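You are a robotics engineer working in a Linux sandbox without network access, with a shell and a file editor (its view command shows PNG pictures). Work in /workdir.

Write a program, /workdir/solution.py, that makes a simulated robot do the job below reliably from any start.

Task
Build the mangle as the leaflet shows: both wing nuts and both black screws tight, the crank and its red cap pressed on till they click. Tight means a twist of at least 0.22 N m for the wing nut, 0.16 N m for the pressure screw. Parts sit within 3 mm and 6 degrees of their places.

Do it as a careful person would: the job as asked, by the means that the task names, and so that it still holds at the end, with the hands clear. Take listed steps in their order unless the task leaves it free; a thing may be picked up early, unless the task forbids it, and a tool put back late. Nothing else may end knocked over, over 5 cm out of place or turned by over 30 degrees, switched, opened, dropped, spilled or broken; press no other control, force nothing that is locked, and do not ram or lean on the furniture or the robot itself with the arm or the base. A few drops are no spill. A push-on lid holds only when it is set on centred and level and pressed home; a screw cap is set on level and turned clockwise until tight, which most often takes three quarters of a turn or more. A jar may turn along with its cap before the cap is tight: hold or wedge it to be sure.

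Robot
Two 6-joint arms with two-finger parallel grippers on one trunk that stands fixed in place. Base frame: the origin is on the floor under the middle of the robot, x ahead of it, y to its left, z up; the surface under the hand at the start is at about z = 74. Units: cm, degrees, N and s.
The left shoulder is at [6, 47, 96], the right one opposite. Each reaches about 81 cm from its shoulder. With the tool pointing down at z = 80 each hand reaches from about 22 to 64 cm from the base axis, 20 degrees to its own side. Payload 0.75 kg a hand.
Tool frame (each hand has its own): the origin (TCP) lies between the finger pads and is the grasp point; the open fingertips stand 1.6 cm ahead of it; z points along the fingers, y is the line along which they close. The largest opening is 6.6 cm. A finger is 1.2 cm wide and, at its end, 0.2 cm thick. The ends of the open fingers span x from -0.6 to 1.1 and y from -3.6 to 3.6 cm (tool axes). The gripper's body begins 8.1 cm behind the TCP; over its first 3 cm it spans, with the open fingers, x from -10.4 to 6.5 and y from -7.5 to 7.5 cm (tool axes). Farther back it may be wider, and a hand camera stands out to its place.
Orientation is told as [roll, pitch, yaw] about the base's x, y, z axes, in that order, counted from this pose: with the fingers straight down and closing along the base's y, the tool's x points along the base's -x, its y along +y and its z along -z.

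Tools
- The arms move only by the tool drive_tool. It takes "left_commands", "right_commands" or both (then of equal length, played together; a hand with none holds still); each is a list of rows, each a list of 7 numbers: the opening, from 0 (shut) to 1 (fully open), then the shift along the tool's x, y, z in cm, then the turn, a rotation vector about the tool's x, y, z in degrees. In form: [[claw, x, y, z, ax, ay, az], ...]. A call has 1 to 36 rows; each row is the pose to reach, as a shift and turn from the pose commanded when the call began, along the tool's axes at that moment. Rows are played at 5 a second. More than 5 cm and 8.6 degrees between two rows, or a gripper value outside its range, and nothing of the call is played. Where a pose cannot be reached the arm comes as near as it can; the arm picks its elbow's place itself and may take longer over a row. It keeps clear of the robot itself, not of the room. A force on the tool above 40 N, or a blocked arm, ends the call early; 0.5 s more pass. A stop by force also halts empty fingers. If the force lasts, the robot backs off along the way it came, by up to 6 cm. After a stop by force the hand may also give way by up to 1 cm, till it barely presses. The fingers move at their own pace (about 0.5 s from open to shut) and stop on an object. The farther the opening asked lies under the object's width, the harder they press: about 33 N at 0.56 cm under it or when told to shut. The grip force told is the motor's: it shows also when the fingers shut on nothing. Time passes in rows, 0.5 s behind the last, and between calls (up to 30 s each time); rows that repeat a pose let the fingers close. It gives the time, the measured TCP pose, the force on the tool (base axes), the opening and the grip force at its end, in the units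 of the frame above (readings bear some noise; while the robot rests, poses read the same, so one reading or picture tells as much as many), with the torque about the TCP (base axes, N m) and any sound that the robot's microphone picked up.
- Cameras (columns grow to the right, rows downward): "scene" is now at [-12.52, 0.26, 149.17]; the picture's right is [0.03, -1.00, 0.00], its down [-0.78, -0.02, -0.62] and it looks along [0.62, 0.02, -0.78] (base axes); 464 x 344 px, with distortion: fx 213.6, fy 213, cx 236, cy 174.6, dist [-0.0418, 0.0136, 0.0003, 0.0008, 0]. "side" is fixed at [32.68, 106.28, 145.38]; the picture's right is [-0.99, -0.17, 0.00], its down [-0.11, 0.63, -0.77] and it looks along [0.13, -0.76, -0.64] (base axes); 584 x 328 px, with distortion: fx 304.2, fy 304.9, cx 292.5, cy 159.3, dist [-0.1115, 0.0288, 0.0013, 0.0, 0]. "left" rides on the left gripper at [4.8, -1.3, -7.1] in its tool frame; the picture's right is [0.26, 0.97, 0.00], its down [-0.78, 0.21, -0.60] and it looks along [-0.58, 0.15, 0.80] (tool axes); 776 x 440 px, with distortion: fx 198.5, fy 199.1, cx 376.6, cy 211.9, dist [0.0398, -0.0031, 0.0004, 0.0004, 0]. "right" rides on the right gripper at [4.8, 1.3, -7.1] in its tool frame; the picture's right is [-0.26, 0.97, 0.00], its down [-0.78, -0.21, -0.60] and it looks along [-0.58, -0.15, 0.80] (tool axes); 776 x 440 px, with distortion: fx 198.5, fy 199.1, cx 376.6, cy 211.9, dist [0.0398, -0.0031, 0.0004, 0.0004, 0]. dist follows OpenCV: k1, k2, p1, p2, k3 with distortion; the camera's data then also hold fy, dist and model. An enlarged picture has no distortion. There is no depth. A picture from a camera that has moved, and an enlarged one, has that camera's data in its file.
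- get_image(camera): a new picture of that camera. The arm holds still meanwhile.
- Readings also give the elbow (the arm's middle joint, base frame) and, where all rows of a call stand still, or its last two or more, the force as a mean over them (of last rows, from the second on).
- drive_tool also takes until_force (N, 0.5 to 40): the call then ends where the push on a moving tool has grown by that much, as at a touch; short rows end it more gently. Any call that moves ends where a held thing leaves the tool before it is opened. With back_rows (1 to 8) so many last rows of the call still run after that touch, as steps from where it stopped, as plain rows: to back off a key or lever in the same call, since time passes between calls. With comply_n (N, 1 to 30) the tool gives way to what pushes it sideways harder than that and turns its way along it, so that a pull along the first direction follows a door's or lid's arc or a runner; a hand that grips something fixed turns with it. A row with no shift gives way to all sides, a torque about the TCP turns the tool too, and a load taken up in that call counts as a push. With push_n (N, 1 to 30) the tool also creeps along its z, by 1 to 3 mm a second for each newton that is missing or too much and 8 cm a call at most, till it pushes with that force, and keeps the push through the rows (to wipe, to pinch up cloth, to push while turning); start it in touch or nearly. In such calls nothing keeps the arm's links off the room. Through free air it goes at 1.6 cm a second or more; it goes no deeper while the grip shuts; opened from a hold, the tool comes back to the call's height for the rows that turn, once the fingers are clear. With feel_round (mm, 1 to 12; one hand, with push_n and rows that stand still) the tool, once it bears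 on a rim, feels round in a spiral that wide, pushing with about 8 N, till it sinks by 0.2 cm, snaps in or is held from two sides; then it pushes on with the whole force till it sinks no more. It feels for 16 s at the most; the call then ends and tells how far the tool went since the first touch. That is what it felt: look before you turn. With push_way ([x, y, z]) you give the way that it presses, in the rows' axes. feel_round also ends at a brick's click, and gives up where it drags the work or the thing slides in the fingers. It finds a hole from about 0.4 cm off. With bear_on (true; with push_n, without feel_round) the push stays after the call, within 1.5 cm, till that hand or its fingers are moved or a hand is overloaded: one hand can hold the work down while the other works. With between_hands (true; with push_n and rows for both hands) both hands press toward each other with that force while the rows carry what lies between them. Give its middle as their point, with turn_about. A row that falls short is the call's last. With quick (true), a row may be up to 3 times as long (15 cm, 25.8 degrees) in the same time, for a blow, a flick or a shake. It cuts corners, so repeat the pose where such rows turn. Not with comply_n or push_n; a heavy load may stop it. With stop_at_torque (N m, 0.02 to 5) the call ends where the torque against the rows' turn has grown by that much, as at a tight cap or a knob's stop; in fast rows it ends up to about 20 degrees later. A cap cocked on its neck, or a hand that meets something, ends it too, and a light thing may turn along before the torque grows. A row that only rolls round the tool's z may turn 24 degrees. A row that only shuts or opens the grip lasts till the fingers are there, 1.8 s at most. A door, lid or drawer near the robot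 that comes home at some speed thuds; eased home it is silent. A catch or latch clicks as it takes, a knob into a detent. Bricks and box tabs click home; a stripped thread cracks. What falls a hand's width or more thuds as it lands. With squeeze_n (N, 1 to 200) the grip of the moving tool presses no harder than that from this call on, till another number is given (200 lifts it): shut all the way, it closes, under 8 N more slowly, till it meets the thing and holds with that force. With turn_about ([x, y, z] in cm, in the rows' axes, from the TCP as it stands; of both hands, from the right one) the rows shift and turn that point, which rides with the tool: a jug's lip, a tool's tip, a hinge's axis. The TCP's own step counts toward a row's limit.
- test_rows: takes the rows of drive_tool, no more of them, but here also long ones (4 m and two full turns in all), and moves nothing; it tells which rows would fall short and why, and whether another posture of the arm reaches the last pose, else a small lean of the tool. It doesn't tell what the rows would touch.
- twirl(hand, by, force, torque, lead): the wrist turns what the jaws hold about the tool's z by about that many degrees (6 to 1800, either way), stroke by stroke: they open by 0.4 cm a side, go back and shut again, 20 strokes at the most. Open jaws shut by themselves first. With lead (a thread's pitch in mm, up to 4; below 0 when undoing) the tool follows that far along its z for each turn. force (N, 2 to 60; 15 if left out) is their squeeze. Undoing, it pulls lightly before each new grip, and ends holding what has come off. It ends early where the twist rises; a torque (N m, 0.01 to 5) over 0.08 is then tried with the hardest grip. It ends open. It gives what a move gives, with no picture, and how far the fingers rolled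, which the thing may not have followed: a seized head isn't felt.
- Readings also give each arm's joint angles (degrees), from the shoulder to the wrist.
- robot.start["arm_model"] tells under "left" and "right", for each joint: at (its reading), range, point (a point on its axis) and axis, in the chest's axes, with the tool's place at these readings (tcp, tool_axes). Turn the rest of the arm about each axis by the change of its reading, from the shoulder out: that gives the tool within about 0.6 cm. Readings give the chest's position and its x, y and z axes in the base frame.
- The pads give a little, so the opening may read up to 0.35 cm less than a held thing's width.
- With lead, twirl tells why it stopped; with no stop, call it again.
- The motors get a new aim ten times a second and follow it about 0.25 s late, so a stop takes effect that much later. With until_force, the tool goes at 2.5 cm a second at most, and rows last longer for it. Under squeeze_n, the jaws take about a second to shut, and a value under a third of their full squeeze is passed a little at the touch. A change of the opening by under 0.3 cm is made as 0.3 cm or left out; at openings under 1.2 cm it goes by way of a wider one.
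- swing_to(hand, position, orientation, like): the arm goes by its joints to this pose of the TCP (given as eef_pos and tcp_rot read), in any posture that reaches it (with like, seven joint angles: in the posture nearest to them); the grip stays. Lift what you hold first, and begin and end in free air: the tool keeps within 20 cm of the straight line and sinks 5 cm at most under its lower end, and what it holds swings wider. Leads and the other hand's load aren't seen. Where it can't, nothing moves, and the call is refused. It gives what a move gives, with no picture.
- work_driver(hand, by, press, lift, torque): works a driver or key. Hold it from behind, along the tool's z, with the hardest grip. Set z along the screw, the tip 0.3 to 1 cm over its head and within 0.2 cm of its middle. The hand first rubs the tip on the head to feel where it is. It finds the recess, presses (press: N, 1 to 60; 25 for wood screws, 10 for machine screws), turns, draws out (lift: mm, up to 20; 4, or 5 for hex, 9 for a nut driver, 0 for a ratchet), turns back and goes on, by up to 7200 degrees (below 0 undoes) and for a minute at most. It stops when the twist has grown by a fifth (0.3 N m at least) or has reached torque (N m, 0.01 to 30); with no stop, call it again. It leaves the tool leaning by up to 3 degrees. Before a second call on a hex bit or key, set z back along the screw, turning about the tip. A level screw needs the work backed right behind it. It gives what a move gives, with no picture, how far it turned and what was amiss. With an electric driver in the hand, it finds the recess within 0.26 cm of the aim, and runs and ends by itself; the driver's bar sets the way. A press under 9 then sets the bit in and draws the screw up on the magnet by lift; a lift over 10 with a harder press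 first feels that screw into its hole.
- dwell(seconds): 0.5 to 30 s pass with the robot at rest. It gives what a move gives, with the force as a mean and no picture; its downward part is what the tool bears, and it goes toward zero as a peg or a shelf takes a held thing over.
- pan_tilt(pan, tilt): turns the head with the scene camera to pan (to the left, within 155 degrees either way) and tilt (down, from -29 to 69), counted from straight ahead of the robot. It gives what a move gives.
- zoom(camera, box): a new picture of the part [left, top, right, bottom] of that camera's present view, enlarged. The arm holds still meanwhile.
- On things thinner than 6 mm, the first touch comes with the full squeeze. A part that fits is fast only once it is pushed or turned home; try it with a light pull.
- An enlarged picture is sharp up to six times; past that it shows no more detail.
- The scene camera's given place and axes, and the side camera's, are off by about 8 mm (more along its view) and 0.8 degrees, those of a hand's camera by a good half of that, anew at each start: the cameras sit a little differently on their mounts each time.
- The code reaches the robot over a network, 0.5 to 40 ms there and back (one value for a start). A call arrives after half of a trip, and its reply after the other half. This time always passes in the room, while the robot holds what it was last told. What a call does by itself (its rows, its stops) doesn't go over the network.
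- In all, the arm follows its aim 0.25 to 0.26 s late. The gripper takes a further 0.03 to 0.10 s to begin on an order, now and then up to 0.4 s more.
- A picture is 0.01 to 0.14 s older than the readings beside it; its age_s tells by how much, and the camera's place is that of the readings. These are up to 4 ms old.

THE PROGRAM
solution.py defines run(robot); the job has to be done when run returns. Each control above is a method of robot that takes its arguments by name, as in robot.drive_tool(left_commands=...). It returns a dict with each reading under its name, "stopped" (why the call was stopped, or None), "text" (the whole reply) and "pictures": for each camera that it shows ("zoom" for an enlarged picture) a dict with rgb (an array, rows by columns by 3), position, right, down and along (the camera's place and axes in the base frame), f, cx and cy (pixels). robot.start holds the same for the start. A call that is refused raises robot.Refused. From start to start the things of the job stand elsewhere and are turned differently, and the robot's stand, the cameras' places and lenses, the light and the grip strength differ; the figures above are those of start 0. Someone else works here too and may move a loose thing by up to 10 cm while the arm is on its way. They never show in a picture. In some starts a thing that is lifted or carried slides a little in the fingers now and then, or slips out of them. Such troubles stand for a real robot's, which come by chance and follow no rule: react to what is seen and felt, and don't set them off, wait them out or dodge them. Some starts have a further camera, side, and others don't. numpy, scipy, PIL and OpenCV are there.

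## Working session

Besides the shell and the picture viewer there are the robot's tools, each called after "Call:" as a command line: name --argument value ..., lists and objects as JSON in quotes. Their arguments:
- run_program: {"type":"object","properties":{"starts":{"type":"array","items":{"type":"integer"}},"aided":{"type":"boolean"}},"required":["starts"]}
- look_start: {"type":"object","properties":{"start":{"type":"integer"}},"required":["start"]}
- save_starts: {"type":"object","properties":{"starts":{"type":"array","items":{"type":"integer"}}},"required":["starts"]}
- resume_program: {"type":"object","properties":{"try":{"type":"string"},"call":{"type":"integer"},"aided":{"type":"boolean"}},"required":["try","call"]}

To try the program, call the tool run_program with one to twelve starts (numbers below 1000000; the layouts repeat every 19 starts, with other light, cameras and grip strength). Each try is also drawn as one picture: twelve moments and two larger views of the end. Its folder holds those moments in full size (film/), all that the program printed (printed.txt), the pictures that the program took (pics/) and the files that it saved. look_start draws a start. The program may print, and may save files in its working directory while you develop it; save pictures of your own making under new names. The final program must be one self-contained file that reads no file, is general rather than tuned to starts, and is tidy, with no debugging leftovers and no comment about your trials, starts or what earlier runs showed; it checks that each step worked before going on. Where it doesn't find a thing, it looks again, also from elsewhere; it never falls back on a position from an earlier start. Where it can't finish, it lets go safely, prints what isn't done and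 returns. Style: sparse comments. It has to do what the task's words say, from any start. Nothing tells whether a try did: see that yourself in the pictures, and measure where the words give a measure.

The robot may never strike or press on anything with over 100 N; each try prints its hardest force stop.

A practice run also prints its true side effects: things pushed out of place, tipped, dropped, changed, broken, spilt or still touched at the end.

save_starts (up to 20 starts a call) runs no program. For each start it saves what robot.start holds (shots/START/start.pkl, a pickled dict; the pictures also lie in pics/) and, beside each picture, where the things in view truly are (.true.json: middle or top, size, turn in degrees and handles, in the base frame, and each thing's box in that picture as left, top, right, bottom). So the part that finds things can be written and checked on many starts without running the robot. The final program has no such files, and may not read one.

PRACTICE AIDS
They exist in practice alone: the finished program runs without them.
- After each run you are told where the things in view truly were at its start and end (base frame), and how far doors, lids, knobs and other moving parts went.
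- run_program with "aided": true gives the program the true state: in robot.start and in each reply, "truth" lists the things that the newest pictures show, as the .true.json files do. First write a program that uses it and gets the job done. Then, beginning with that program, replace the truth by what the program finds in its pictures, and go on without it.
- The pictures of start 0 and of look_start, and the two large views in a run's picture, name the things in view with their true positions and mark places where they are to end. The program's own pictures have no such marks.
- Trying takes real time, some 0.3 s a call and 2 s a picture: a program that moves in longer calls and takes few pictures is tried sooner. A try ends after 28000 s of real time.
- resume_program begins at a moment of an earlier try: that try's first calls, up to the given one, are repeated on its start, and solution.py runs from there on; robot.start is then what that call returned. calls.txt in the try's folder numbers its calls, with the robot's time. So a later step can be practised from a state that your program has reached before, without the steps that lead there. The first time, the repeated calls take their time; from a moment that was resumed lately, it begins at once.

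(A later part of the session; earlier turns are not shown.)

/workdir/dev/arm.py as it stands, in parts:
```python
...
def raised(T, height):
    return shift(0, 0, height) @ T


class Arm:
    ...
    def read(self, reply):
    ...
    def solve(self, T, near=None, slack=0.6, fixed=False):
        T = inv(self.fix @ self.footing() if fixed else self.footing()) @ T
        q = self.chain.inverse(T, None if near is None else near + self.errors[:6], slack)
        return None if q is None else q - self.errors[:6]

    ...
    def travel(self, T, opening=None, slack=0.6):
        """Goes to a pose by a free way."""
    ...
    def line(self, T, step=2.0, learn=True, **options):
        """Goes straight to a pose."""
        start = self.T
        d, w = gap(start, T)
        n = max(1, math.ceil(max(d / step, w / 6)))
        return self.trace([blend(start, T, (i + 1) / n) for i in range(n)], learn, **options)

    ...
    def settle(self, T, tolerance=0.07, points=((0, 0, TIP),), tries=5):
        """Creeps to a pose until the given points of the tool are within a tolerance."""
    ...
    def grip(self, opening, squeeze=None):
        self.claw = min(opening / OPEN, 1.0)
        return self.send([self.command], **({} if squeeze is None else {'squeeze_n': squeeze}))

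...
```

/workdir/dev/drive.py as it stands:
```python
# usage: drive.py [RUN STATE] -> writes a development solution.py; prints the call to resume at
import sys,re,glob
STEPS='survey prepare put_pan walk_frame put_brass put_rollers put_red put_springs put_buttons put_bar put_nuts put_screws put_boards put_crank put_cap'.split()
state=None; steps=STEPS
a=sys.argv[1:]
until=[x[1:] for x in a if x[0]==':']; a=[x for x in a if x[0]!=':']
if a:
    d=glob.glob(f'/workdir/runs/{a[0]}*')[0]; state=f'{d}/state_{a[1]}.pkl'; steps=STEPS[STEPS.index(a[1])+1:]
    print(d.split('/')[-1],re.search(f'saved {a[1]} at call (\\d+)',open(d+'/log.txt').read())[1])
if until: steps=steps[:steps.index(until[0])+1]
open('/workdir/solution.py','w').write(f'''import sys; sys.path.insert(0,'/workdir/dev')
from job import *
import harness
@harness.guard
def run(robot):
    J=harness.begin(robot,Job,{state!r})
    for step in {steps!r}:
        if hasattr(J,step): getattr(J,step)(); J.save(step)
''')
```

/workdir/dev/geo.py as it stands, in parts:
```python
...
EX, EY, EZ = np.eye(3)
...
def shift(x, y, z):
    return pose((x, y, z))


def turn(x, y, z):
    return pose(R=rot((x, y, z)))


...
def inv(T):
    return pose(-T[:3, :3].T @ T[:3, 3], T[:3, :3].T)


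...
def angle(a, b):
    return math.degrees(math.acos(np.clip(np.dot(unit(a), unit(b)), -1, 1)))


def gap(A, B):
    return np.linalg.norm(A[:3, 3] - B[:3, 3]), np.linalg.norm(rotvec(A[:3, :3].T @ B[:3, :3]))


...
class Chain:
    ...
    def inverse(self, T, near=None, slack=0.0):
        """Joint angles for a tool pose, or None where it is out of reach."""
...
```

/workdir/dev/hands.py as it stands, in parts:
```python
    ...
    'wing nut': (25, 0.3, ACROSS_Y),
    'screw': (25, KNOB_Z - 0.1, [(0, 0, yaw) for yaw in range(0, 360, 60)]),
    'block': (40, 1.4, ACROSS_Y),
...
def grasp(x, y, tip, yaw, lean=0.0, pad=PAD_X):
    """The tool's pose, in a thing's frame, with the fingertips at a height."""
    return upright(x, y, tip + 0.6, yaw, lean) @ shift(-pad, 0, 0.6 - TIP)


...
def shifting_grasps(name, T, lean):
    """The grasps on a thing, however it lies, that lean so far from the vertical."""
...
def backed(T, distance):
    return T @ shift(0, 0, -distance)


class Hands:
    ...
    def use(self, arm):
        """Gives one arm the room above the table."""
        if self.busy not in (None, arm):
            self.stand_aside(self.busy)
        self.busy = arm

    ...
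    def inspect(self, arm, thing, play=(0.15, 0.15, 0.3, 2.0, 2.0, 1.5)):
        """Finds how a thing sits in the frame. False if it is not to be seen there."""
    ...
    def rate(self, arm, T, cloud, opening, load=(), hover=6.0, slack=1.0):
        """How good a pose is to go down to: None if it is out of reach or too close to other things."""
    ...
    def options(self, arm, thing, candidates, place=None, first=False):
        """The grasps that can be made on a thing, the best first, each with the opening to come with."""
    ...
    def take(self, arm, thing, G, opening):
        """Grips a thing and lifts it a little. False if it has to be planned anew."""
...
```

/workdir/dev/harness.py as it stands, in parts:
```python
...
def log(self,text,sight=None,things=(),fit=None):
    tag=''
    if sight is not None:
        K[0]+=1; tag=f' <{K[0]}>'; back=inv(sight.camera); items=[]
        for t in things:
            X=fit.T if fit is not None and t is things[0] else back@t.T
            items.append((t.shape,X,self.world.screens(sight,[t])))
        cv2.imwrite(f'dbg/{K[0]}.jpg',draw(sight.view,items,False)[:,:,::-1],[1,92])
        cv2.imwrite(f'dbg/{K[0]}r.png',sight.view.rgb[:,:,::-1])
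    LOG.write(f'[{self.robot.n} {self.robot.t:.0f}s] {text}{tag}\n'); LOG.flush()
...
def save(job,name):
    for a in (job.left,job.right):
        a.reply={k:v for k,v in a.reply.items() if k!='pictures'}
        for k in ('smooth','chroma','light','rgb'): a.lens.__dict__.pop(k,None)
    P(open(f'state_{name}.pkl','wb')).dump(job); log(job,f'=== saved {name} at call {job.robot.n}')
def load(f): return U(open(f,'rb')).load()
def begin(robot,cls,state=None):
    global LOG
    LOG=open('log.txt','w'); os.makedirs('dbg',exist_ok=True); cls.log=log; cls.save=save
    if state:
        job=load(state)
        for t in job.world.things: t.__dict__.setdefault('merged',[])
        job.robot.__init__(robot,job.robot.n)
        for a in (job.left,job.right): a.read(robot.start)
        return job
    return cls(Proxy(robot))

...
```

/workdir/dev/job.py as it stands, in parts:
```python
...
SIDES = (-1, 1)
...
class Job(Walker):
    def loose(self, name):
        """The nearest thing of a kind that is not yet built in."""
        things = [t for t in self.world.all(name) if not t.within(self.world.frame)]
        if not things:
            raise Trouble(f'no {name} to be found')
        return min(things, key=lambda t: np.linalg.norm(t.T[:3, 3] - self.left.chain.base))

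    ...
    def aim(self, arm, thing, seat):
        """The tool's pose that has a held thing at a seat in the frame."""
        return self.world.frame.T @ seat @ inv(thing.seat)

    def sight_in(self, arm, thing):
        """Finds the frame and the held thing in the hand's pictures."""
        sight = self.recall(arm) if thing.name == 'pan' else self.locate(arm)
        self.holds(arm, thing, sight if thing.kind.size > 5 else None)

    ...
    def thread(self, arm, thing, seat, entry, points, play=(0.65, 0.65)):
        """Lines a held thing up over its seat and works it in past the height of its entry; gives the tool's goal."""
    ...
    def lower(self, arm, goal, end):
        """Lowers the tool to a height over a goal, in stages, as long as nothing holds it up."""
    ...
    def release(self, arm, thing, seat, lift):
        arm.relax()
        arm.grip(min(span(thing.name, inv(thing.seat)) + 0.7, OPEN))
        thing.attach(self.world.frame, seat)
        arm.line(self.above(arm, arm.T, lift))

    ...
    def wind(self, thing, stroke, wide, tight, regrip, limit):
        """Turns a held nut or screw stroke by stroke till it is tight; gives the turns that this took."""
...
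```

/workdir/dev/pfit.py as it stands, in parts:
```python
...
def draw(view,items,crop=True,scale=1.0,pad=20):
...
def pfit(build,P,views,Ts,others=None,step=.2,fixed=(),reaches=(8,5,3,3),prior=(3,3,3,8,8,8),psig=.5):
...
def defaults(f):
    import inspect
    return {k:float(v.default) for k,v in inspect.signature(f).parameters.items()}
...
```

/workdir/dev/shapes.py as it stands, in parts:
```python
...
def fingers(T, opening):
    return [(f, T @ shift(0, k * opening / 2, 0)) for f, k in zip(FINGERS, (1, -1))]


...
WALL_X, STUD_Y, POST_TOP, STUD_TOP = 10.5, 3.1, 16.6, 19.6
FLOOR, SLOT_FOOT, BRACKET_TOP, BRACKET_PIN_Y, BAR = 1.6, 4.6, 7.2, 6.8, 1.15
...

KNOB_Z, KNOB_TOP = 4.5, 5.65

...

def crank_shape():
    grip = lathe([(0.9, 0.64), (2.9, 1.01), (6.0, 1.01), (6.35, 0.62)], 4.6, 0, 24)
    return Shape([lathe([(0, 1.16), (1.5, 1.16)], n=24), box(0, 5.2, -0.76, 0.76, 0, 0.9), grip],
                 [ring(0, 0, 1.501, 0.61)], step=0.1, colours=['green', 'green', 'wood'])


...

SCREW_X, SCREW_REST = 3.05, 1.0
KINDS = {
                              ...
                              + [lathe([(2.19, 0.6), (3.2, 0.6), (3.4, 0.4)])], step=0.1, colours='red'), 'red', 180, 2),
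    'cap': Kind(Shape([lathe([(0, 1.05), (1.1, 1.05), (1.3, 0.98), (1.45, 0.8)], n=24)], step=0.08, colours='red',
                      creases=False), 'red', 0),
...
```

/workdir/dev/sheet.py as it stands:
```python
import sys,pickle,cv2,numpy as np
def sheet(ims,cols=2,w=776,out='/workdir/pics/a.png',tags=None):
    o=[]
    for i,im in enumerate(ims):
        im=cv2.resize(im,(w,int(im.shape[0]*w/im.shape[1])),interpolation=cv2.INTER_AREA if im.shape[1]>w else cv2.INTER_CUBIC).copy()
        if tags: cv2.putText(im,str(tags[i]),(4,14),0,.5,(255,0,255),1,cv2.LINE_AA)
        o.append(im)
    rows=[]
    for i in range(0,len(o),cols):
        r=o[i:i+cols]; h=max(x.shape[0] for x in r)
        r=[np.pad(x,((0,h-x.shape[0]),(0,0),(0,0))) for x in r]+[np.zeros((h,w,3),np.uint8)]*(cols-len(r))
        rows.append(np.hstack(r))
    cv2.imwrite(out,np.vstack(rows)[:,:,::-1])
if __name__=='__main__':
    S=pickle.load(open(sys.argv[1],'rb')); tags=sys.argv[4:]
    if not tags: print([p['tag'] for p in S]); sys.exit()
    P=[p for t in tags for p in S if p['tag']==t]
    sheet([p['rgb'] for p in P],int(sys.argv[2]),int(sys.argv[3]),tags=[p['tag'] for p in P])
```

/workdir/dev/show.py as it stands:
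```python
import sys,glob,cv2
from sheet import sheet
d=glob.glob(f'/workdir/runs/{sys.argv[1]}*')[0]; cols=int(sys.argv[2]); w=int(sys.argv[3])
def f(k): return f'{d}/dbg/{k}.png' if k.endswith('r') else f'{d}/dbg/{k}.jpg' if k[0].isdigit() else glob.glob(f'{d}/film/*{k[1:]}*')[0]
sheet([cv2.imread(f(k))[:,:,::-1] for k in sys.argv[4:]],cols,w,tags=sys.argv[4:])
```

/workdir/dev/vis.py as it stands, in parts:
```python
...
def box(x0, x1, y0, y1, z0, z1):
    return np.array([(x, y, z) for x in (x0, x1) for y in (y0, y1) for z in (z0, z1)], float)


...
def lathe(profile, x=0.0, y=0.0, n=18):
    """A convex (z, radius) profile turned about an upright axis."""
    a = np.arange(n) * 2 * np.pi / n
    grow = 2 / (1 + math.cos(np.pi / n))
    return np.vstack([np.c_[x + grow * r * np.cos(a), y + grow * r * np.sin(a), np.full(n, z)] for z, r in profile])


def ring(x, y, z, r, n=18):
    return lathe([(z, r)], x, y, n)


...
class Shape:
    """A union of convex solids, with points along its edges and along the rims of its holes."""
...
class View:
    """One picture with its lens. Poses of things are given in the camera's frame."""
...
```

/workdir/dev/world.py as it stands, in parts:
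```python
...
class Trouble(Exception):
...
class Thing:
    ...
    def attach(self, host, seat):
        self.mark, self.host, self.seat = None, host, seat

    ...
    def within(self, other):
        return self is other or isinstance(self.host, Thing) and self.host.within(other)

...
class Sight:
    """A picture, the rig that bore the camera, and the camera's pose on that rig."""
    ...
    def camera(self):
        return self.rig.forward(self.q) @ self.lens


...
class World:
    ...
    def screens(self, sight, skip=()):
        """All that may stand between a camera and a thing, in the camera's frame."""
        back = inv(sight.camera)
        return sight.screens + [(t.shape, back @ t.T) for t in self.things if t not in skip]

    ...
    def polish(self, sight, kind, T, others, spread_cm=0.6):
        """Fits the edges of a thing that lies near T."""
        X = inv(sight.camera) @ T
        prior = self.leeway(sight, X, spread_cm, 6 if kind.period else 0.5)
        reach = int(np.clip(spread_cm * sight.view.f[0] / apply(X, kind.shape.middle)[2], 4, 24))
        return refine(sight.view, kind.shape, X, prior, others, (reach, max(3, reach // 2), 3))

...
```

View /workdir/pics/a.png

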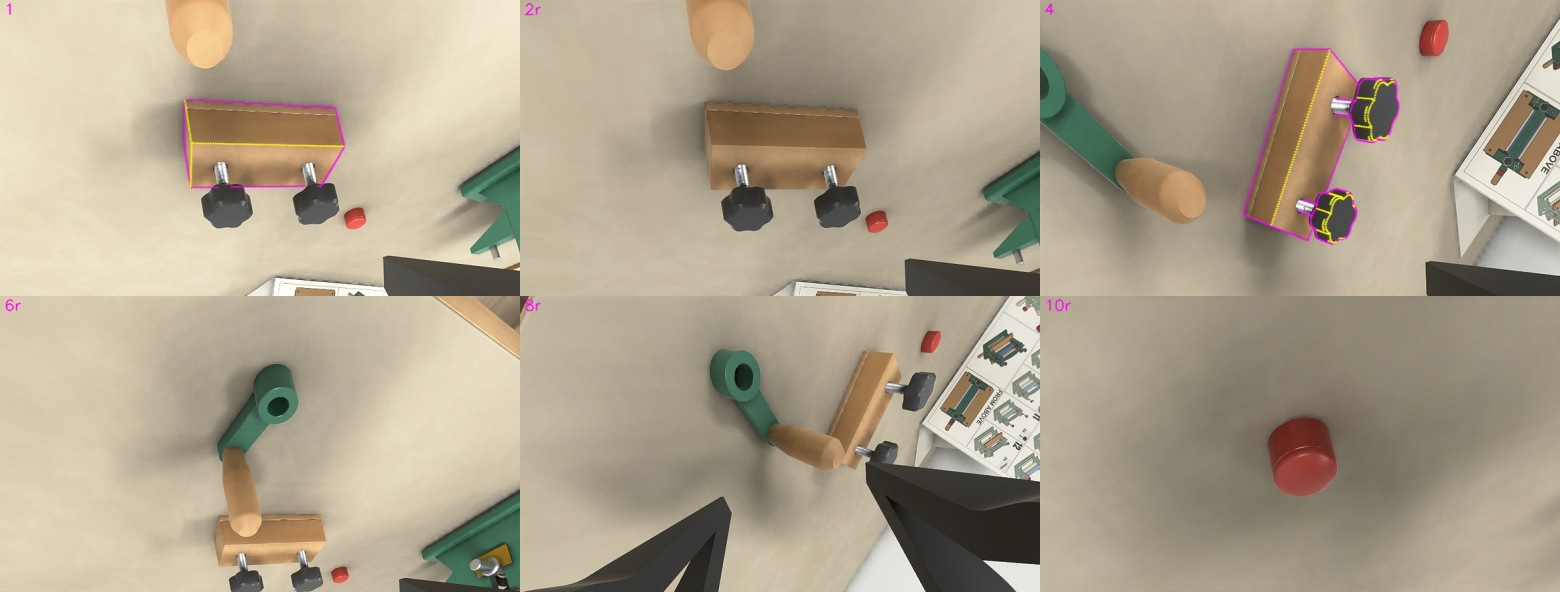

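```bash
cd /workdir/dev; cat pfit.py | head -73; ls ../runs/041*/pics | head -30; sed -n '/^class View/,/^def /p' vis.py | head -70
```

```text
# multi-view fitting of model dimensions (development only)
import pickle,sys; sys.path.insert(0,'/workdir/dev')
from shapes import *
from sheet import sheet
np.set_printoptions(precision=2,suppress=True,linewidth=200)
def load(f): return {p['tag']:p for p in pickle.load(open(f,'rb'))}
def draw(view,items,crop=True,scale=1.0,pad=20):
    im=cv2.resize(view.rgb,None,fx=scale,fy=scale,interpolation=cv2.INTER_CUBIC); allp=[]
    for k,(shape,T,others) in enumerate(items):
        i,uv,n,rim=view.outline(shape,T,others); allp.append(uv)
        for p,r in zip((uv+.5)*scale-.5,rim): cv2.circle(im,(int(p[0]*16),int(p[1]*16)),12,(255,0,255) if r else (255,255,0),-1,cv2.LINE_AA,4)
    if crop and len(allp[0]):
        a=allp[0]*scale; c=(a.min(0)+a.max(0))/2; h=(a.max(0)-a.min(0))/2+pad
        if crop=='sq': h[:]=h.max()
        im=im[max(0,int(c[1]-h[1])):int(c[1]+h[1]),max(0,int(c[0]-h[0])):int(c[0]+h[0])]
    return im
def verts(b):
    return np.vstack(list(b[0])+list(b[1]))
def pfit(build,P,views,Ts,others=None,step=.2,fixed=(),reaches=(8,5,3,3),prior=(3,3,3,8,8,8),psig=.5):
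    P=dict(P); keys=[k for k in P if k not in fixed]; Ts=[T.copy() for T in Ts]; A=[T.copy() for T in Ts]; K=len(keys); P0=dict(P)
    others=others or [()]*len(views)
    for reach in reaches:
        b=build(**P); sh=mk(b,step); V0=verts(b)
        dV=np.array([(verts(build(**{**P,k:P[k]+.01}))-V0)/.01 for k in keys])
        a,bb,t=sh.links; dP=(1-t)*dV[:,a]+t*dV[:,bb]
        data=[]
        for v,T,o in zip(views,Ts,others):
            i,uv,n,rim=v.outline(sh,T,o,3000); off,wt=peaks(v.profiles(uv,n,reach+2)); data.append((i,uv,n,off,wt*v.suits(uv,n,off,sh.colour[i],rim)))
        x=np.zeros(K)
        for sigma in np.geomspace(reach/2,max(.8,reach/5),6):
            N=K+6*len(views); H=np.zeros((N,N)); g=np.zeros(N); sc=[]
            H[:K,:K]+=np.eye(K)/psig**2; g[:K]-=np.array([P[k]-P0[k] for k in keys]+x)/psig**2
            for m,(v,(i,uv,n,off,wt)) in enumerate(zip(views,data)):
                pts=sh.points[i]+np.tensordot(x,dP[:,i],1)
                now=((v.project(apply(Ts[m],pts))-uv)*n).sum(1); tg,firm=pull(off,wt,now,sigma)
                Jp=pixel_rates(v,Ts[m],pts,n); J=np.c_[(dP[:,i]*Jp[None,:,:3]).sum(2).T,Jp]
                idx=np.r_[np.arange(K),K+6*m+np.arange(6)]
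                H[np.ix_(idx,idx)]+=J.T@(J*firm[:,None]); g[idx]+=J.T@(firm*(tg-now))
                pr=spread(*prior); H[np.ix_(idx[K:],idx[K:])]+=pr; g[idx[K:]]-=pr@untwist(inv(A[m])@Ts[m]); sc.append(firm.mean())
            d=np.linalg.solve(H,g); x+=d[:K]
            for m in range(len(views)): Ts[m]=Ts[m]@twist(d[K+6*m:][:6])
        for k,dx in zip(keys,x): P[k]+=dx
    sd=np.sqrt(np.diag(np.linalg.inv(H))[:K])
    print(', '.join(f'{k}={P[k]:.2f}'+('?' if s>.03 else '') for k,s in zip(keys,sd)),' firm',np.array(sc))
    b=build(**P)
    return P,Ts,mk(b,step)
def frame_b(bx=12.2,by=7,bz=1.2,xo=11.1,xi=9.9,py=4.6,su=1.5,sl=.8,zt=16.5,zc1=12.7,zc0=12,zs=4.5,zb=7,zb2=6.3,yb=8.6,rx=9,ry=5.5,rz=1.8,rt=.3,ys=3.1,zp=17.5,yp=6.8,zq=8.6,yf=6.5,rs=.38,rp=.36,rq=.3,zz=19.6,ch=.2,cp=.15,cq=.15,ct=.15,cb=.15):
    wx=(xo+xi)/2
    half=[slab(xi,xo,[(sl,zs),(py,zs),(py,zc1),(su,zc1),(sl,zc0)]),np.vstack([box(xi,xo,su,py,zc1,zt-ct),box(xi+ct,xo-ct,su+ct,py-ct,zt-ct,zt)[1::2]]),slab(xi,xo,[(py,zs),(yb,zb2),(yb,zb),(py,zb)]),
          lathe([(zb,rq),(zq-cq,rq),(zq,rq-.14)],wx,yp,12)]
    wall=mirrored(half,1)+[slab(xi,xo,[(-yf,bz),(yf,bz),(py,zs),(-py,zs)]),box(rx-rt,rx,-ry+rt,ry-rt,bz,rz)]
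    s=mirrored(wall,0)+mirrored([box(-rx,rx,ry-rt,ry,bz,rz)],1)+[np.vstack([box(-bx,bx,-by,by,cb,bz-cb),box(cb-bx,bx-cb,cb-by,by-cb,0,bz)])]
    for k in (1,-1): s+=[lathe([(zt,rs),(zz-ch,rs),(zz,rs-.16)],k*wx,k*ys,12),lathe([(zt,rp),(zp-cp,rp),(zp,rp-.14)],k*wx,-k*ys,12)]
    return s,[]
def defaults(f):
    import inspect
    return {k:float(v.default) for k,v in inspect.signature(f).parameters.items()}
def mounts(S):
    out={}
    for side in ('left','right'):
        p=[p for p in S.values() if p['cam']==side and 'dist' in p and p['open']>6][0]; v=View(p)
        out[side]=find_mount(v,inv(v.told)@p['T'],p['open']).T
    return out
def occl(p,M): return fingers(M[p['cam']],p['open']) if p['cam'] in M else []
def locate(v,sh,T0,o=(),rad=.12,sig=(2,2,2,4,4,4),reaches=(24,12,6)):
    return max([refine(v,sh,T,spread(*sig),o,reaches=reaches) for sc,T in slide(v,sh,T0,v.f[0]*rad,o,keep=4)],key=lambda f:f.score)

def mk(b,step): return Shape(b[0],b[1],step,**(b[2] if len(b)>2 else {}))
def table_tint(v,cam=None):
    cam=v.told if cam is None else cam
    uv=np.mgrid[0:v.w:4,0:v.h:4].reshape(2,-1).T; d=v.rays(uv)@cam[:3,:3].T; P=cam[:3,3]+d*((74-cam[2,3])/d[:,2:])
    ok=(d[:,2]<0)&(P[:,0]>27)&(P[:,0]<62)&(P[:,1]>-30)&(P[:,1]<70); c=v.chroma[uv[ok,1],uv[ok,0]]; l=v.light[uv[ok,1],uv[ok,0]]
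    return np.median(c[l>np.median(l)],0)
749_zoom.json
749_zoom.png
753_zoom.json
753_zoom.png
754_zoom.json
754_zoom.png
755_right.json
755_right.png
757_zoom.json
757_zoom.png
758_zoom.json
758_zoom.png
759_right.json
759_right.png
762_zoom.json
762_zoom.png
763_zoom.json
763_zoom.png
764_right.json
764_right.png
766_zoom.json
766_zoom.png
767_zoom.json
767_zoom.png
768_right.json
768_right.png
770_zoom.json
770_zoom.png
771_zoom.json
771_zoom.png
class View:
    """One picture with its lens. Poses of things are given in the camera's frame."""

    def __init__(self, picture, tint=None):
        self.rgb = np.ascontiguousarray(picture['rgb'])
        self.h, self.w = self.rgb.shape[:2]
        self.f = np.array([picture['f'], picture.get('fy', picture['f'])])
        self.c = np.array([picture['cx'], picture['cy']]) - 0.5
        self.dist = np.array(picture.get('dist', [0] * 5), float)
        u, _, vt = np.linalg.svd(np.c_[picture['right'], picture['down'], picture['along']])
        self.told = pose(picture['position'], u @ vt)
        self.smooth = cv2.GaussianBlur(self.rgb.astype(np.float32), (0, 0), 0.7)
        self._bearings, self._likes = {}, {}
        logs = np.log(self.smooth + 8)
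        self.chroma, self.light = logs[..., ::2] - logs[..., 1:2], logs.mean(2)
        if tint is not None:
            self.balance(tint)

    def balance(self, tint):
        """Takes the table's colour and brightness in this picture as the measure for all others."""
        chroma, light = self.chroma[::4, ::4], self.light[::4, ::4]
        table = (np.abs(chroma - tint).max(2) < 0.05) & (light > 4.5)
        enough = table.mean() > 0.04
        self.tint = np.median(chroma[table], axis=0) if enough else np.asarray(tint, np.float32)
        self.level = float(np.percentile(light[table], 60)) if enough else 5.3

    def like(self, colour):
        """For each pixel, from 0 to 1, how well it suits a colour."""
        if colour not in self._likes:
            r, b = np.moveaxis(self.chroma - self.tint, 2, 0)
            light = self.light - self.level
            if colour == 'green':
                m = ramp(-r, 0.14, 0.3) * ramp(-r - 2 * b, -0.05, 0.1)
            elif colour == 'red':
                m = ramp(r + np.minimum(b, 0), 0.2, 0.4)
            elif colour == 'brass':
                m = ramp(-b - 1.2 * r, 0.18, 0.35) * ramp(r, -0.25, -0.15) * ramp(-b, 0.25, 0.4)
            elif colour == 'blue':
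                m = ramp(b - r, 0.3, 0.5) * ramp(b, 0.1, 0.2)
            elif colour == 'wood':
                r = r + 0.1 * ramp(self.smooth[..., 0], 225, 250)
                m = ramp(r - b, 0.11, 0.22) * ramp(r - 0.2 * b, 0.04, 0.09) * ramp(-b, 0.01, 0.06)
                m *= (1 - self.like('brass')) * (1 - self.like('red'))
            elif colour == 'plain':
                m = 1 - np.max([self.like(c) for c in ('green', 'red', 'brass', 'blue', 'wood')], axis=0)
            elif colour == 'white':
                m = ramp(b - r, 0.05, 0.11) * ramp(light, -0.25, -0.05) * self.like('plain')
            elif colour == 'cream':
                m = ramp(light, 0.04, 0.12) * self.like('plain')
            elif colour == 'black':
                m = ramp(-light, 0.45, 0.75) * ramp(b - r, 0.0, 0.08) * self.like('plain')
            elif colour == 'steel':
                m = np.maximum(ramp(b - r, 0.06, 0.13), ramp(-light, 0.8, 1.2))
                m = m * cv2.erode(self.like('plain'), np.ones((3, 3)))
            else:
                m = ramp(-np.hypot(r, b), -0.11, -0.07) * ramp(-np.abs(light + 0.15), -0.5, -0.35)
            self._likes[colour] = m.astype(np.float32)
        return self._likes[colour]

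    def project(self, p):
        p = np.atleast_2d(p)
        x = p[:, :2] / np.maximum(p[:, 2:], 0.3)
        if self.dist.any():
            k1, k2, p1, p2 = self.dist[:4]
            r = np.minimum((x ** 2).sum(1), 6.0)
            xy = 2 * x[:, 0] * x[:, 1]
            x = x * (1 + k1 * r + k2 * r * r)[:, None] + np.c_[p1 * xy + p2 * (r + 2 * x[:, 0] ** 2),
                                                               p2 * xy + p1 * (r + 2 * x[:, 1] ** 2)]
        return x * self.f + self.c
```

```bash
cd /workdir/dev; cat > t25.py <<'E'
import sys,json,glob; sys.path.insert(0,'.')
from job import *
import harness,pfit
from sheet import sheet
J=harness.load('/workdir/runs/040_start0/state_put_nuts.pkl'); a=J.right
def sight(n):
    f=glob.glob(f'/workdir/runs/041_start0/pics/{n}_*.json')[0]; d=json.load(open(f)); d['rgb']=cv2.imread(f[:-4]+'png')[:,:,::-1]
    v=View(d,a.tint); q=a.chain.inverse(v.told@inv(a.told_mount)); return Sight(v,a,q,a.mount,fingers(inv(a.mount),6.6))
def crank(rh=1.2,h=1.5,w=.76,t=.9,L=5.2,x=4.7,r0=.64,z1=2.9,r1=1.01,z2=6.3,r2=1.01,z3=6.8,r3=.62,rb=.61):
    return [lathe([(0,rh),(h,rh)],n=24),box(0,L,-w,w,0,t),lathe([(t,r0),(z1,r1),(z2,r2),(z3,r3)],x,0,24)],[ring(0,0,h+.001,rb)],dict(colours=['green','green','wood'])
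def cap(r=1.05,z1=1.1,z2=1.3,r2=.98,z3=1.45,r3=.8):
    return [lathe([(0,r),(z1,r),(z2,r2),(z3,r3)],n=24)],[],dict(colours='red',creases=False)
out=[]
for name,b,ids,fx in (('crank',crank,(757,758,762,763,764,766,767,768),('z3',)),('cap',cap,(770,771,774,775),())):
    t=J.world.all(name)[0]; S=[sight(i) for i in ids if glob.glob(f'/workdir/runs/041_start0/pics/{i}_*.json')]
    Ts=[J.world.polish(s,t.kind,t.T,s.screens).T for s in S]
    P,Ts,sh=pfit.pfit(b,pfit.defaults(b),[s.view for s in S],Ts,[s.screens for s in S],.08,fixed=fx,prior=(.15,.15,.15,1,1,1),reaches=(12,8,5,3))
    for s,T in zip(S,Ts): print((s.camera@T)[:3,3]); out.append(pfit.draw(s.view,[(sh,T,s.screens)],'sq',2))
sheet(out,6,260)
E
python t25.py
```

```text
rh=1.17, h=1.56, w=0.76, t=0.92, L=5.14, x=4.64, r0=0.67, z1=2.99?, r1=1.02, z2=6.15, r2=1.02, r3=0.59, rb=0.63  firm [0.59 0.59 0.7  0.7  0.69 0.66 0.66 0.66]
[ 33.08 -21.97  74.27]
[ 33.08 -21.98  74.29]
[ 32.87 -22.06  74.14]
[ 32.9  -22.07  74.13]
[ 32.88 -22.08  74.14]
[ 33.13 -22.03  74.12]
[ 33.12 -22.03  74.12]
[ 33.12 -22.01  74.11]
r=1.06, z1=1.20?, z2=1.26, r2=1.04, z3=1.29?, r3=1.01?  firm [0.78 0.78 0.77 0.77]
[52.84  0.35 74.29]
[52.84  0.34 74.29]
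[52.81  0.35 74.4 ]
[52.81  0.34 74.4 ]
```

View /workdir/pics/a.png

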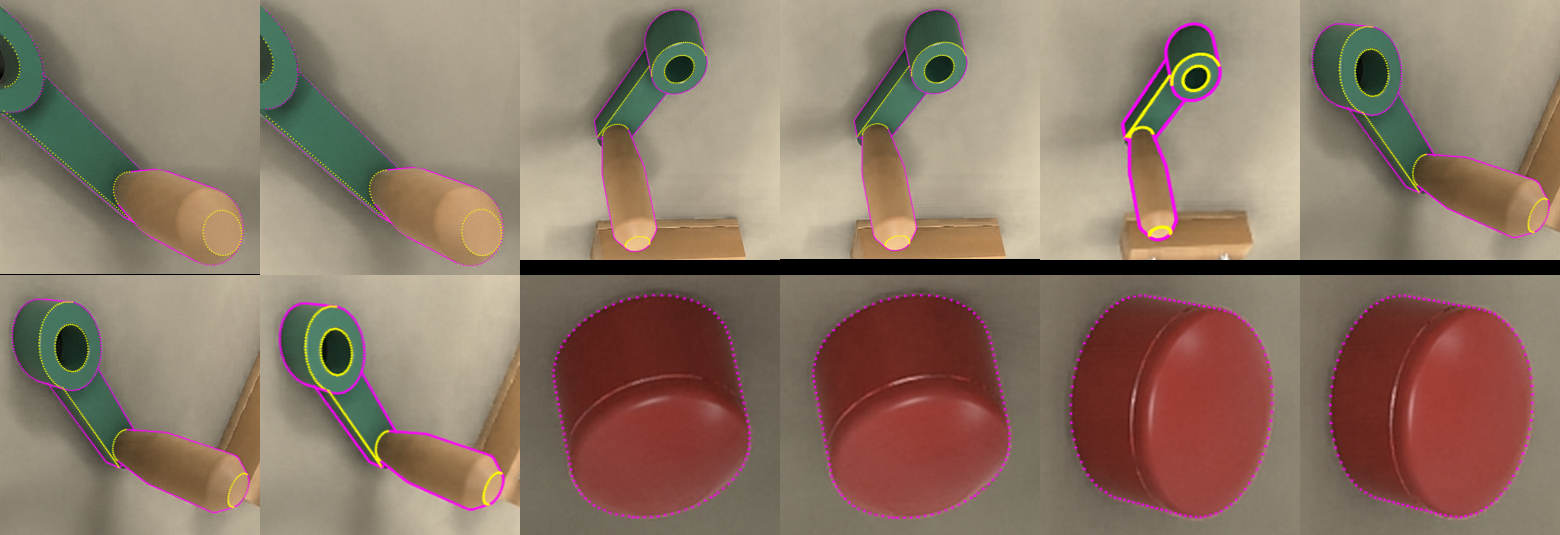

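```bash
cd /workdir/dev; python - <<'E'
import re
s=open('shapes.py').read()
s=s.replace("KNOB_Z, KNOB_TOP = 4.5, 5.65","KNOB_Z, KNOB_TOP = 4.9, 6.02")
s=s.replace("SCREW_X, SCREW_REST = 3.05, 1.0","SCREW_X, SCREW_REST = 3.05, 0.6")
s=s.replace("""    grip = lathe([(0.9, 0.64), (2.9, 1.01), (6.0, 1.01), (6.35, 0.62)], 4.6, 0, 24)
    return Shape([lathe([(0, 1.16), (1.5, 1.16)], n=24), box(0, 5.2, -0.76, 0.76, 0, 0.9), grip],
                 [ring(0, 0, 1.501, 0.61)], step=0.1, colours=['green', 'green', 'wood'])""",
"""    grip = lathe([(0.95, 0.68), (3.0, 1.03), (6.25, 1.03), (6.8, 0.6)], 4.76, 0, 24)
    return Shape([lathe([(0, 1.2), (HUB, 1.2)], n=24), box(0, 5.3, -0.78, 0.78, 0, 0.95), grip],
                 [ring(0, 0, HUB + 0.001, 0.64)], step=0.1, colours=['green', 'green', 'wood'])""")
s=s.replace("def crank_shape():","HUB = 1.6\n\n\ndef crank_shape():")
s=s.replace("lathe([(0, 1.05), (1.1, 1.05), (1.3, 0.98), (1.45, 0.8)], n=24)","lathe([(0, 1.07), (1.25, 1.07), (1.36, 0.9), (1.45, 0.5)], n=24)")
open('shapes.py','w').write(s)
s=open('hands.py').read()
s=s.replace("'screw': (25, KNOB_Z - 0.1,","'screw': (25, KNOB_Z + 0.05,")
open('hands.py','w').write(s)
s=open('harness.py').read()
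s=s.replace("        for t in job.world.things: t.__dict__.setdefault('merged',[])\n","""        for t in job.world.things:
            t.__dict__.setdefault('merged',[])
            if t.name=='screw' and t.host is not None and getattr(t.host,'name','')=='block': t.seat[2,3]=0.6
""")
s=s.replace("self.world.screens(sight,[t])","self.world.screens(sight,[t,*t.merged])")
open('harness.py','w').write(s)
open('job.py','a').write('''
    def plan_carry(self, screw, holes):
        """The arm, the grasp and the seat for standing a screw in the first of some holes that can be reached."""
        frame, cloud = self.world.frame, self.world.cloud([screw])
        every = [(value, arm, G, opening) for arm in (self.left, self.right) for lean in (0, 12, 24, 35, 45, 54, 62)
                 for value, G, opening in self.options(arm, screw, shifting_grasps('screw', screw.T, lean))
                 if arm.solve(raised(screw.T @ G, 4), slack=0.8) is not None]
        for hole in holes:
            found = []
            for value, arm, G, opening in every:
                for spin in range(0, 360, 20):
                    seat = hole @ turn(0, 0, spin)
                    there = self.rate(arm, frame.T @ seat @ G, cloud, opening, hover=4.0)
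                    if there is not None and arm.solve(raised(frame.T @ seat @ G, 4), slack=1) is not None:
                        found.append((value + there + (arm is self.left), arm, G, opening, seat))
            if found:
                return max(found, key=lambda f: f[0])[1:]
        raise Trouble('no way to bring the screw to the bar')

    def put_screws(self):
        frame = self.world.frame
        holes = [shift(k * WALL_X, 0, POST_TOP + BAR - 0.6) for k in SIDES]
        for n, hole in enumerate(holes):
            screw = self.loose('screw')
            while not screw.within(frame) or gap(screw.seat, hole)[0] > 2:
                arm, G, opening, seat = self.plan_carry(screw, holes[n:])
                self.log(f'carry by {arm.side} lean {angle(G[:3, 2], -EZ):.0f} to {seat[:3, 3]}')  #DBG
                if not self.take(arm, screw, G, opening):
                    continue
                arm.travel(raised(self.aim(arm, screw, seat), 3.5))
                self.sight_in(arm, screw)
                goal = self.thread(arm, screw, seat, 0.6, [(0, 0, 0)], (0.45, 0.45))
                self.lower(arm, goal, -0.8)
                self.truth(arm, 'screw')
                self.release(arm, screw, inv(frame.T) @ screw.T, 3.0)
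                self.truth(arm, 'screw')
                self.inspect(arm, screw)
                self.save(f's{self.robot.n}')
            arm = self.left
            G = min((grasp(0, 0, KNOB_Z + 0.1, yaw, 0, 0.0) for yaw in range(0, 360, 60)),
                    key=lambda G: abs(arm.chain.sign * arm.solve(screw.T @ G)[5] + 110) if arm.solve(screw.T @ G) is not None else 999)
            self.use(arm)
            arm.travel(backed(screw.T @ G, 5), 4.6)
            self.inspect(arm, screw)
            arm.line(backed(screw.T @ G, 1.5))
            arm.settle(screw.T @ G, 0.1, tries=3)
            arm.grip(0, 15)
            screw.attach(arm, inv(G))
            z = (inv(frame.T) @ arm.T)[2, 3]
            arm.line(raised(arm.T, -0.2))
            turns = self.wind(screw, 240, 4.4, 0.16, lambda n: frame.T @ shift(hole[0, 3], 0, z - 0.125 * n), 25)
            self.log(f'turns {turns}')  #DBG
            self.release(arm, screw, inv(frame.T) @ screw.T, 4.0)
            self.inspect(arm, screw)

    def truth(self, arm, name):  #DBG
        self.log(f'   truth tcp {arm.T[:3, 3]} f {arm.force} ' + str([(x['centre'], x['yaw'], x['tilt']) for x in self.robot.get_image(camera=arm.side).get('truth', []) if name in x['name']]))  #DBG
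''')
E
python drive.py 040 put_nuts :put_screws
```

```text
040_start0 688
```

Call:
resume_program --try "040_start0" --call 688 --aided true

```text
start 0: the program ran to its end; ended at 1151 s after 130 calls; force stops 0; side effects: none; picture: runs/042_start0/film.png
truly, at the start (base frame, cm): mangle frame middle [55.0, 18.3, 83.8], turned -76.0 degrees; drip pan middle [63.8, -14.0, 75.0], turned -63.0 degrees; drive roller middle [44.7, 38.4, 76.8], turned -92.0 degrees; pressure roller middle [43.5, 46.1, 76.8], turned -92.0 degrees; top bar middle [35.6, 16.8, 75.3], turned -96.0 degrees; brass bearing middle [32.2, 0.1, 75.1], turned -85.0 degrees; sliding bearing middle [40.4, 1.4, 75.7], turned -98.0 degrees; coil spring middle [39.9, -11.9, 75.4], turned -96.0 degrees; spring button middle [34.6, -12.5, 74.7], turned -92.0 degrees; feed board middle [62.6, 56.1, 74.5], turned 6.0 degrees; brass bearing middle [31.9, -5.5, 75.1], turned -104.0 degrees; sliding bearing middle [38.6, -5.5, 75.7], turned -114.0 degrees; coil spring middle [36.9, -17.0, 75.4], turned -90.0 degrees; spring button middle [44.0, -24.0, 74.7], turned -64.0 degrees; feed board middle [48.4, 67.7, 74.5], turned -2.0 degrees; wing nut middle [46.4, -0.5, 75.0], turned -2.0 degrees
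truly, at the end (base frame, cm): mangle frame middle [38.5, 20.8, 83.8], turned -90.0 degrees; drip pan middle [38.6, 20.7, 76.6], turned -90.0 degrees; drive roller middle [38.5, 19.3, 80.4], turned 180.0 degrees; pressure roller middle [38.6, 20.6, 84.3], turned 180.0 degrees; top bar middle [38.5, 20.8, 91.9], turned -90.0 degrees; brass bearing middle [38.5, 31.4, 79.7], turned -90.0 degrees; sliding bearing middle [38.7, 31.3, 85.6], turned -91.0 degrees; coil spring middle [38.6, 31.3, 87.5], turned 3.0 degrees; spring button middle [38.7, 31.3, 89.0], turned -32.0 degrees; feed board middle [62.6, 56.1, 74.5], turned 6.0 degrees; brass bearing middle [38.4, 10.4, 79.7], turned -90.0 degrees; sliding bearing middle [38.5, 10.3, 85.6], turned -90.0 degrees; coil spring middle [38.5, 10.3, 87.5], turned -34.0 degrees; spring button middle [38.5, 10.3, 89.0], turned 36.0 degrees; feed board middle [48.4, 67.7, 74.5], turned -2.0 degrees; wing nut middle [35.5, 31.3, 92.8], turned -130.0 degrees
real 308
```

```bash
cd /workdir/dev; ./lg 042 | cut -c1-220
```

```text
[688 953s] carry by left lean 45 to [-10.5 0. 17.15]
[691 958s] spot weak 0.00
[691 958s] spot screw 0.00 edges 0.41 <1>
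[697 964s] take screw left miss [-0.14 -0.12 0.02 0.32 -0.3 -0.14] opening 3.06 settle [0.52, 0.01]
[700 968s] locate 0.68 n 621 fix [-0.04 -0.02 -0.01 0.19 0.08 0.12] <2>
[701 968s] holds screw 0.38 [0.05 0.03 0.03 -0.58 0.71 0.76] 0.40 [0.02 -0.01 0.09 -1.1 0.98 0.9 ] <3>
[703 970s] locate 0.62 n 742 fix [0.05 0.02 -0.05 -0.09 -0.01 -0.04] <4>
[704 970s] holds screw 0.41 [0.03 -0.01 -0.06 0.03 0.37 0.12] 0.41 [0.01 -0.01 -0.01 -0.04 0.37 0.17] <5>
[705 971s] settle [0.23, 0.05]
[706 973s] thread [0. 0. -0.82] 0.2 f [0.1 0.1 0.8]
[707 974s] lower -0.80 [-0.06 0.08 0.04] f [-1.9 0.9 3.6]
[708 974s] truth tcp [38.36 31.64 97.08] f [-1.9 0.9 3.6] [([38.6, 31.3, 93.5], -30.0, 0)]
[712 976s] truth tcp [38.37 31.53 100.04] f [-0.1 -0.1 -1.9] [([38.6, 31.3, 93.5], -31.0, 0)]
[713 976s] locate 0.67 n 601 fix [0.02 -0.05 0.02 -0. 0.01 0.01] <6>
[714 976s] inspect screw 0.56 n 282 off [0.08 -0.03 0.09] [2.09 -0.52 -0.55] <7>
[714 976s] === saved s714 at call 714
[716 982s] locate 0.44 n 720 fix [0.05 -0.04 -0.01 0.02 -0.1 -0.05] <8>
[717 982s] inspect screw 0.45 n 271 off [0.05 0.03 -0.06] [-1.22 -0.2 0.17] <9>
[722 990s] stroke 240 m 0.07 f [1. -0.3 8.3] o 3.08 [0.03 -0.05 -0.16] [(93.4, 89.0, 0)]
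[727 1001s] stroke 479 m 0.06 f [0.4 -0.4 1.2] o 3.08 [0.02 -0.02 -0.18] [(93.3, -151.0, 0)]
[731 1012s] stroke 718 m 0.03 f [0.1 -0.9 0.4] o 3.06 [0.01 -0.02 -0.15] [(93.2, -27.0, 0)]
[735 1022s] stroke 957 m 0.08 f [0.6 -1.4 -0.2] o 3.08 [0. -0.01 -0.08] [(93.2, 93.0, 0)]
[739 1032s] stroke 1196 m 0.06 f [-0.8 -1.1 0. ] o 3.1 [-0.03 -0.05 -0.03] [(93.1, -145.0, 0)]
 [743] drive_tool stopped=stopped in row 12 (left hand): the torque grew by the amount asked; the commanded pose is now the measured one sound=None
[745 1043s] step 234.1 0.20 f [-0.9 0.8 0.1] o 3.02
[746 1044s] step 236.8 0.24 f [0.3 0.6 0.2] o 3.02
[746 1044s] turns 3.9807199239507622
[750 1046s] locate 0.37 n 632 fix [0. 0. 0. 0. 0. 0.] <10>
[751 1046s] inspect screw 0.41 n 271 off [-0.03 -0. -0.05] [0.37 0.6 3.11] <11>
[751 1046s] carry by right lean 35 to [10.5 0. 17.15]
[755 1056s] spot screw 0.56 edges 0.51 <12>
[759 1061s] take screw right miss [-0.09 0.11 -0. -0.03 -0.27 0.22] opening 3.04 settle [0.21, 0.1]
[762 1067s] locate 0.56 n 751 fix [0.03 0.15 0.03 0.11 -0.08 0.04] <13>
[763 1067s] holds screw 0.21 [0.04 0.09 0.02 -0.02 0.38 0.03] 0.54 [0.28 0.06 -0.05 2.02 -2.68 -1.13] <14>
[765 1069s] locate 0.55 n 597 fix [0.02 -0.07 0.03 0.06 0.01 0.03] <15>
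[766 1069s] holds screw 0.56 [0. 0.01 0. 0.14 -0.04 0.04] 0.57 [0.01 0.01 -0.02 0.14 -0.06 0.08] <16>
[768 1071s] settle [0.22, 0.11, 0.05]
[769 1072s] thread [-0.02 0.04 -0.83] 0.2 f [3.7 6.4 0.6]
[770 1073s] lower -0.80 [0.12 -0. 0.06] f [3.6 3.2 1.6]
[771 1073s] truth tcp [38.55 10.15 97.2 ] f [3.6 3.2 1.6] []
[775 1076s] truth tcp [38.47 10.02 100.04] f [-3.8 -4.3 -1.2] []
[776 1076s] locate 0.54 n 683 fix [-0.02 -0.04 0. -0.04 0.03 0.01] <17>
[777 1076s] inspect screw 0.52 n 275 off [-0.12 -0.01 0.08] [0.68 1.25 0.63] <18>
[777 1076s] === saved s777 at call 777
[780 1084s] locate 0.49 n 871 fix [0.03 -0.1 -0. 0.02 -0.07 0.08] <19>
[781 1084s] inspect screw 0.40 n 271 off [0.03 0.06 0. ] [-0.16 -1.22 0.33] <20>
[786 1093s] stroke 239 m 0.06 f [-0.1 -0.7 3.7] o 3.08 [-0.07 -0.08 -0.14] []
[790 1103s] stroke 478 m 0.08 f [0.1 -1.5 0.1] o 3.08 [-0.11 -0.1 -0.42] []
[795 1113s] stroke 717 m 0.03 f [-1. 0.7 0.7] o 3.08 [0. -0.12 -0.21] []
[799 1122s] stroke 956 m 0.08 f [-3.7 0.7 -0.5] o 3.06 [0.07 -0.06 -0.17] []
[803 1131s] stroke 1195 m 0.06 f [-0.5 -1.7 -0.1] o 3.08 [0.05 -0.08 -0.12] []
[807 1140s] stroke 1435 m 0.03 f [-0.8 -0.9 -1. ] o 3.08 [0.03 -0.11 -0.09] []
 [811] drive_tool stopped=stopped in row 3 (left hand): the torque grew by the amount asked; the commanded pose is now the measured one sound=None
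[813 1148s] step 13.9 0.23 f [-0.1 -1.7 1.2] o 3.02
[813 1148s] turns 4.023456666960731
[817 1151s] locate 0.47 n 712 fix [-0.04 0.05 0.03 -0. 0.01 0. ] <21>
[818 1151s] inspect screw 0.42 n 269 off [-0.01 -0. -0.07] [0.98 -0.57 2.43] <22>
[818 1151s] === saved put_screws at call 818
```

```bash
cd /workdir/dev; python show.py 042 3 520 1 5 10 12 14 22
```

```text
(no output)
```

View /workdir/pics/a.png

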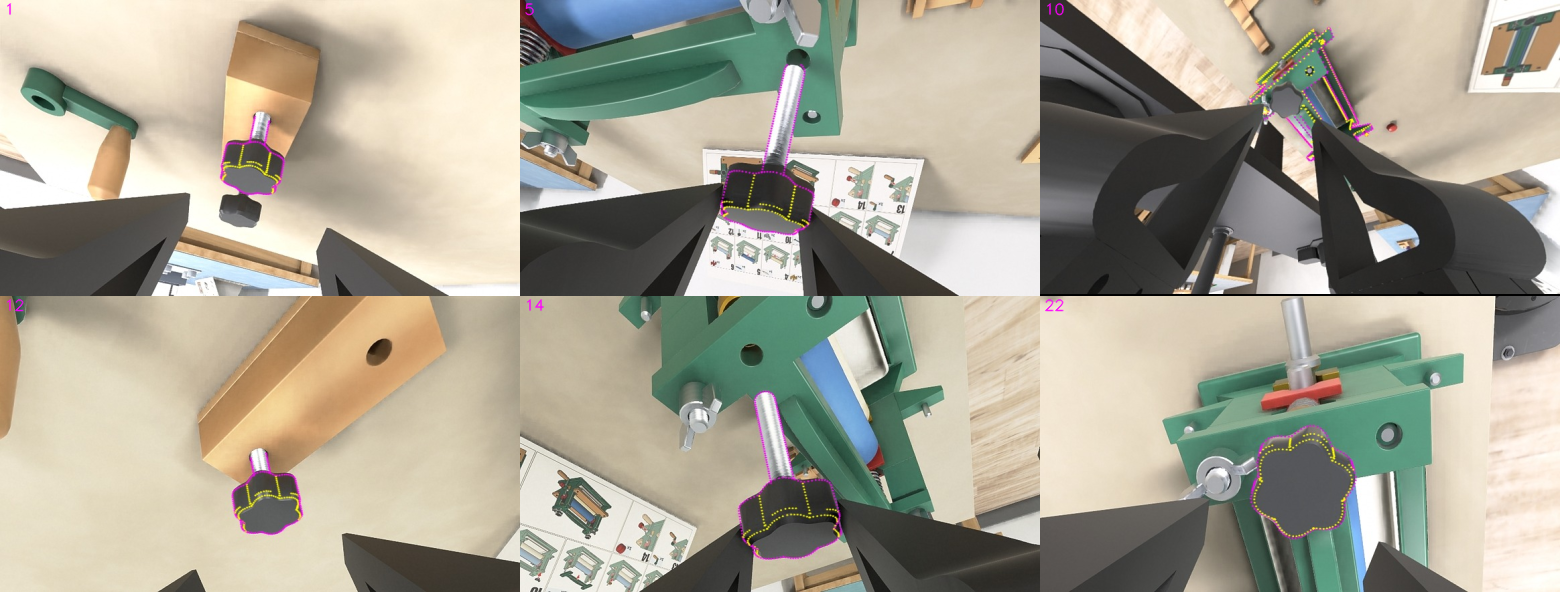

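```bash
cd /workdir; grep -il "thud\|click\|sound" runs/*/texts.txt; grep -ih "thud\|click\|sound\|heard" runs/*/texts.txt | cut -c1-300 | sort | uniq -c | head; tail -32 runs/042*/texts.txt | cut -c1-200; python - <<'E'
import pickle
s=pickle.load(open('/workdir/shots/0/start.pkl','rb'))
print(s['arm_model']['right']['range'])
E
```

```text
right_joint angles: [6.9, -13.0, 0.0, 107.7, 1.0, 85.5, 9.0]
right_elbow: [5.1, -47.11, 126.6]
left joints allow a turn about the tool's z of: [280.0, -60.0]
chest position: [0.01, -0.0, 96.0]
chest axes: [[1.0, 0.0, 0.0], [0.0, 1.0, 0.0], [0.0, 0.0, 1.0]]
head pan, tilt: [13.9, 51.9]
#816 drive_tool {} keys=['stopped', 'text', 'time', "left joints allow a turn about the tool's z of", 'chest position', 'chest axes', 'head pan, tilt', 'truth', 'pictures']
time: 1151.0
left_eef_pos: [38.63, 9.98, 101.71]
left_tcp_rot: [-2.5, -0.3, 63.7]
left_ft_force: [-0.4, -0.3, -1.8]
left_moment: [-0.04, 0.01, -0.01]
left_opening: 3.52
left_finger_force: 0.0
left_joint angles: [49.1, 26.3, 0.0, 61.1, -1.2, 90.5, 112.7]
left_elbow: [18.22, 32.9, 120.31]
right_eef_pos: [34.64, -43.18, 104.14]
right_tcp_rot: [0.9, 0.3, -2.2]
right_ft_force: [0.4, 0.5, 0.3]
right_moment: [0.0, 0.01, -0.05]
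right_opening: 3.64
right_finger_force: 0.0
right_joint angles: [6.9, -13.0, 0.0, 107.7, 1.0, 85.5, 9.0]
right_elbow: [5.1, -47.11, 126.6]
left joints allow a turn about the tool's z of: [280.0, -60.0]
chest position: [0.01, -0.0, 96.0]
chest axes: [[1.0, 0.0, 0.0], [0.0, 1.0, 0.0], [0.0, 0.0, 1.0]]
head pan, tilt: [13.9, 51.9]
#817 get_image {'camera': 'left'} keys=['stopped', 'text', 'taken', 'truth', 'pictures']
taken
#818 zoom {'camera': 'left', 'box': [255, 60, 497, 198]} keys=['stopped', 'text', '3.25 times; it has an f, cx and cy of its own', 'truth', 'pictures']
3.25 times; it has an f, cx and cy of its own
[[-175.0, 175.0], [-104.0, 70.0], [0.0, 0.0], [2.0, 178.0], [-175.0, 175.0], [-105.0, 126.0], [-175.0, 175.0]]
```

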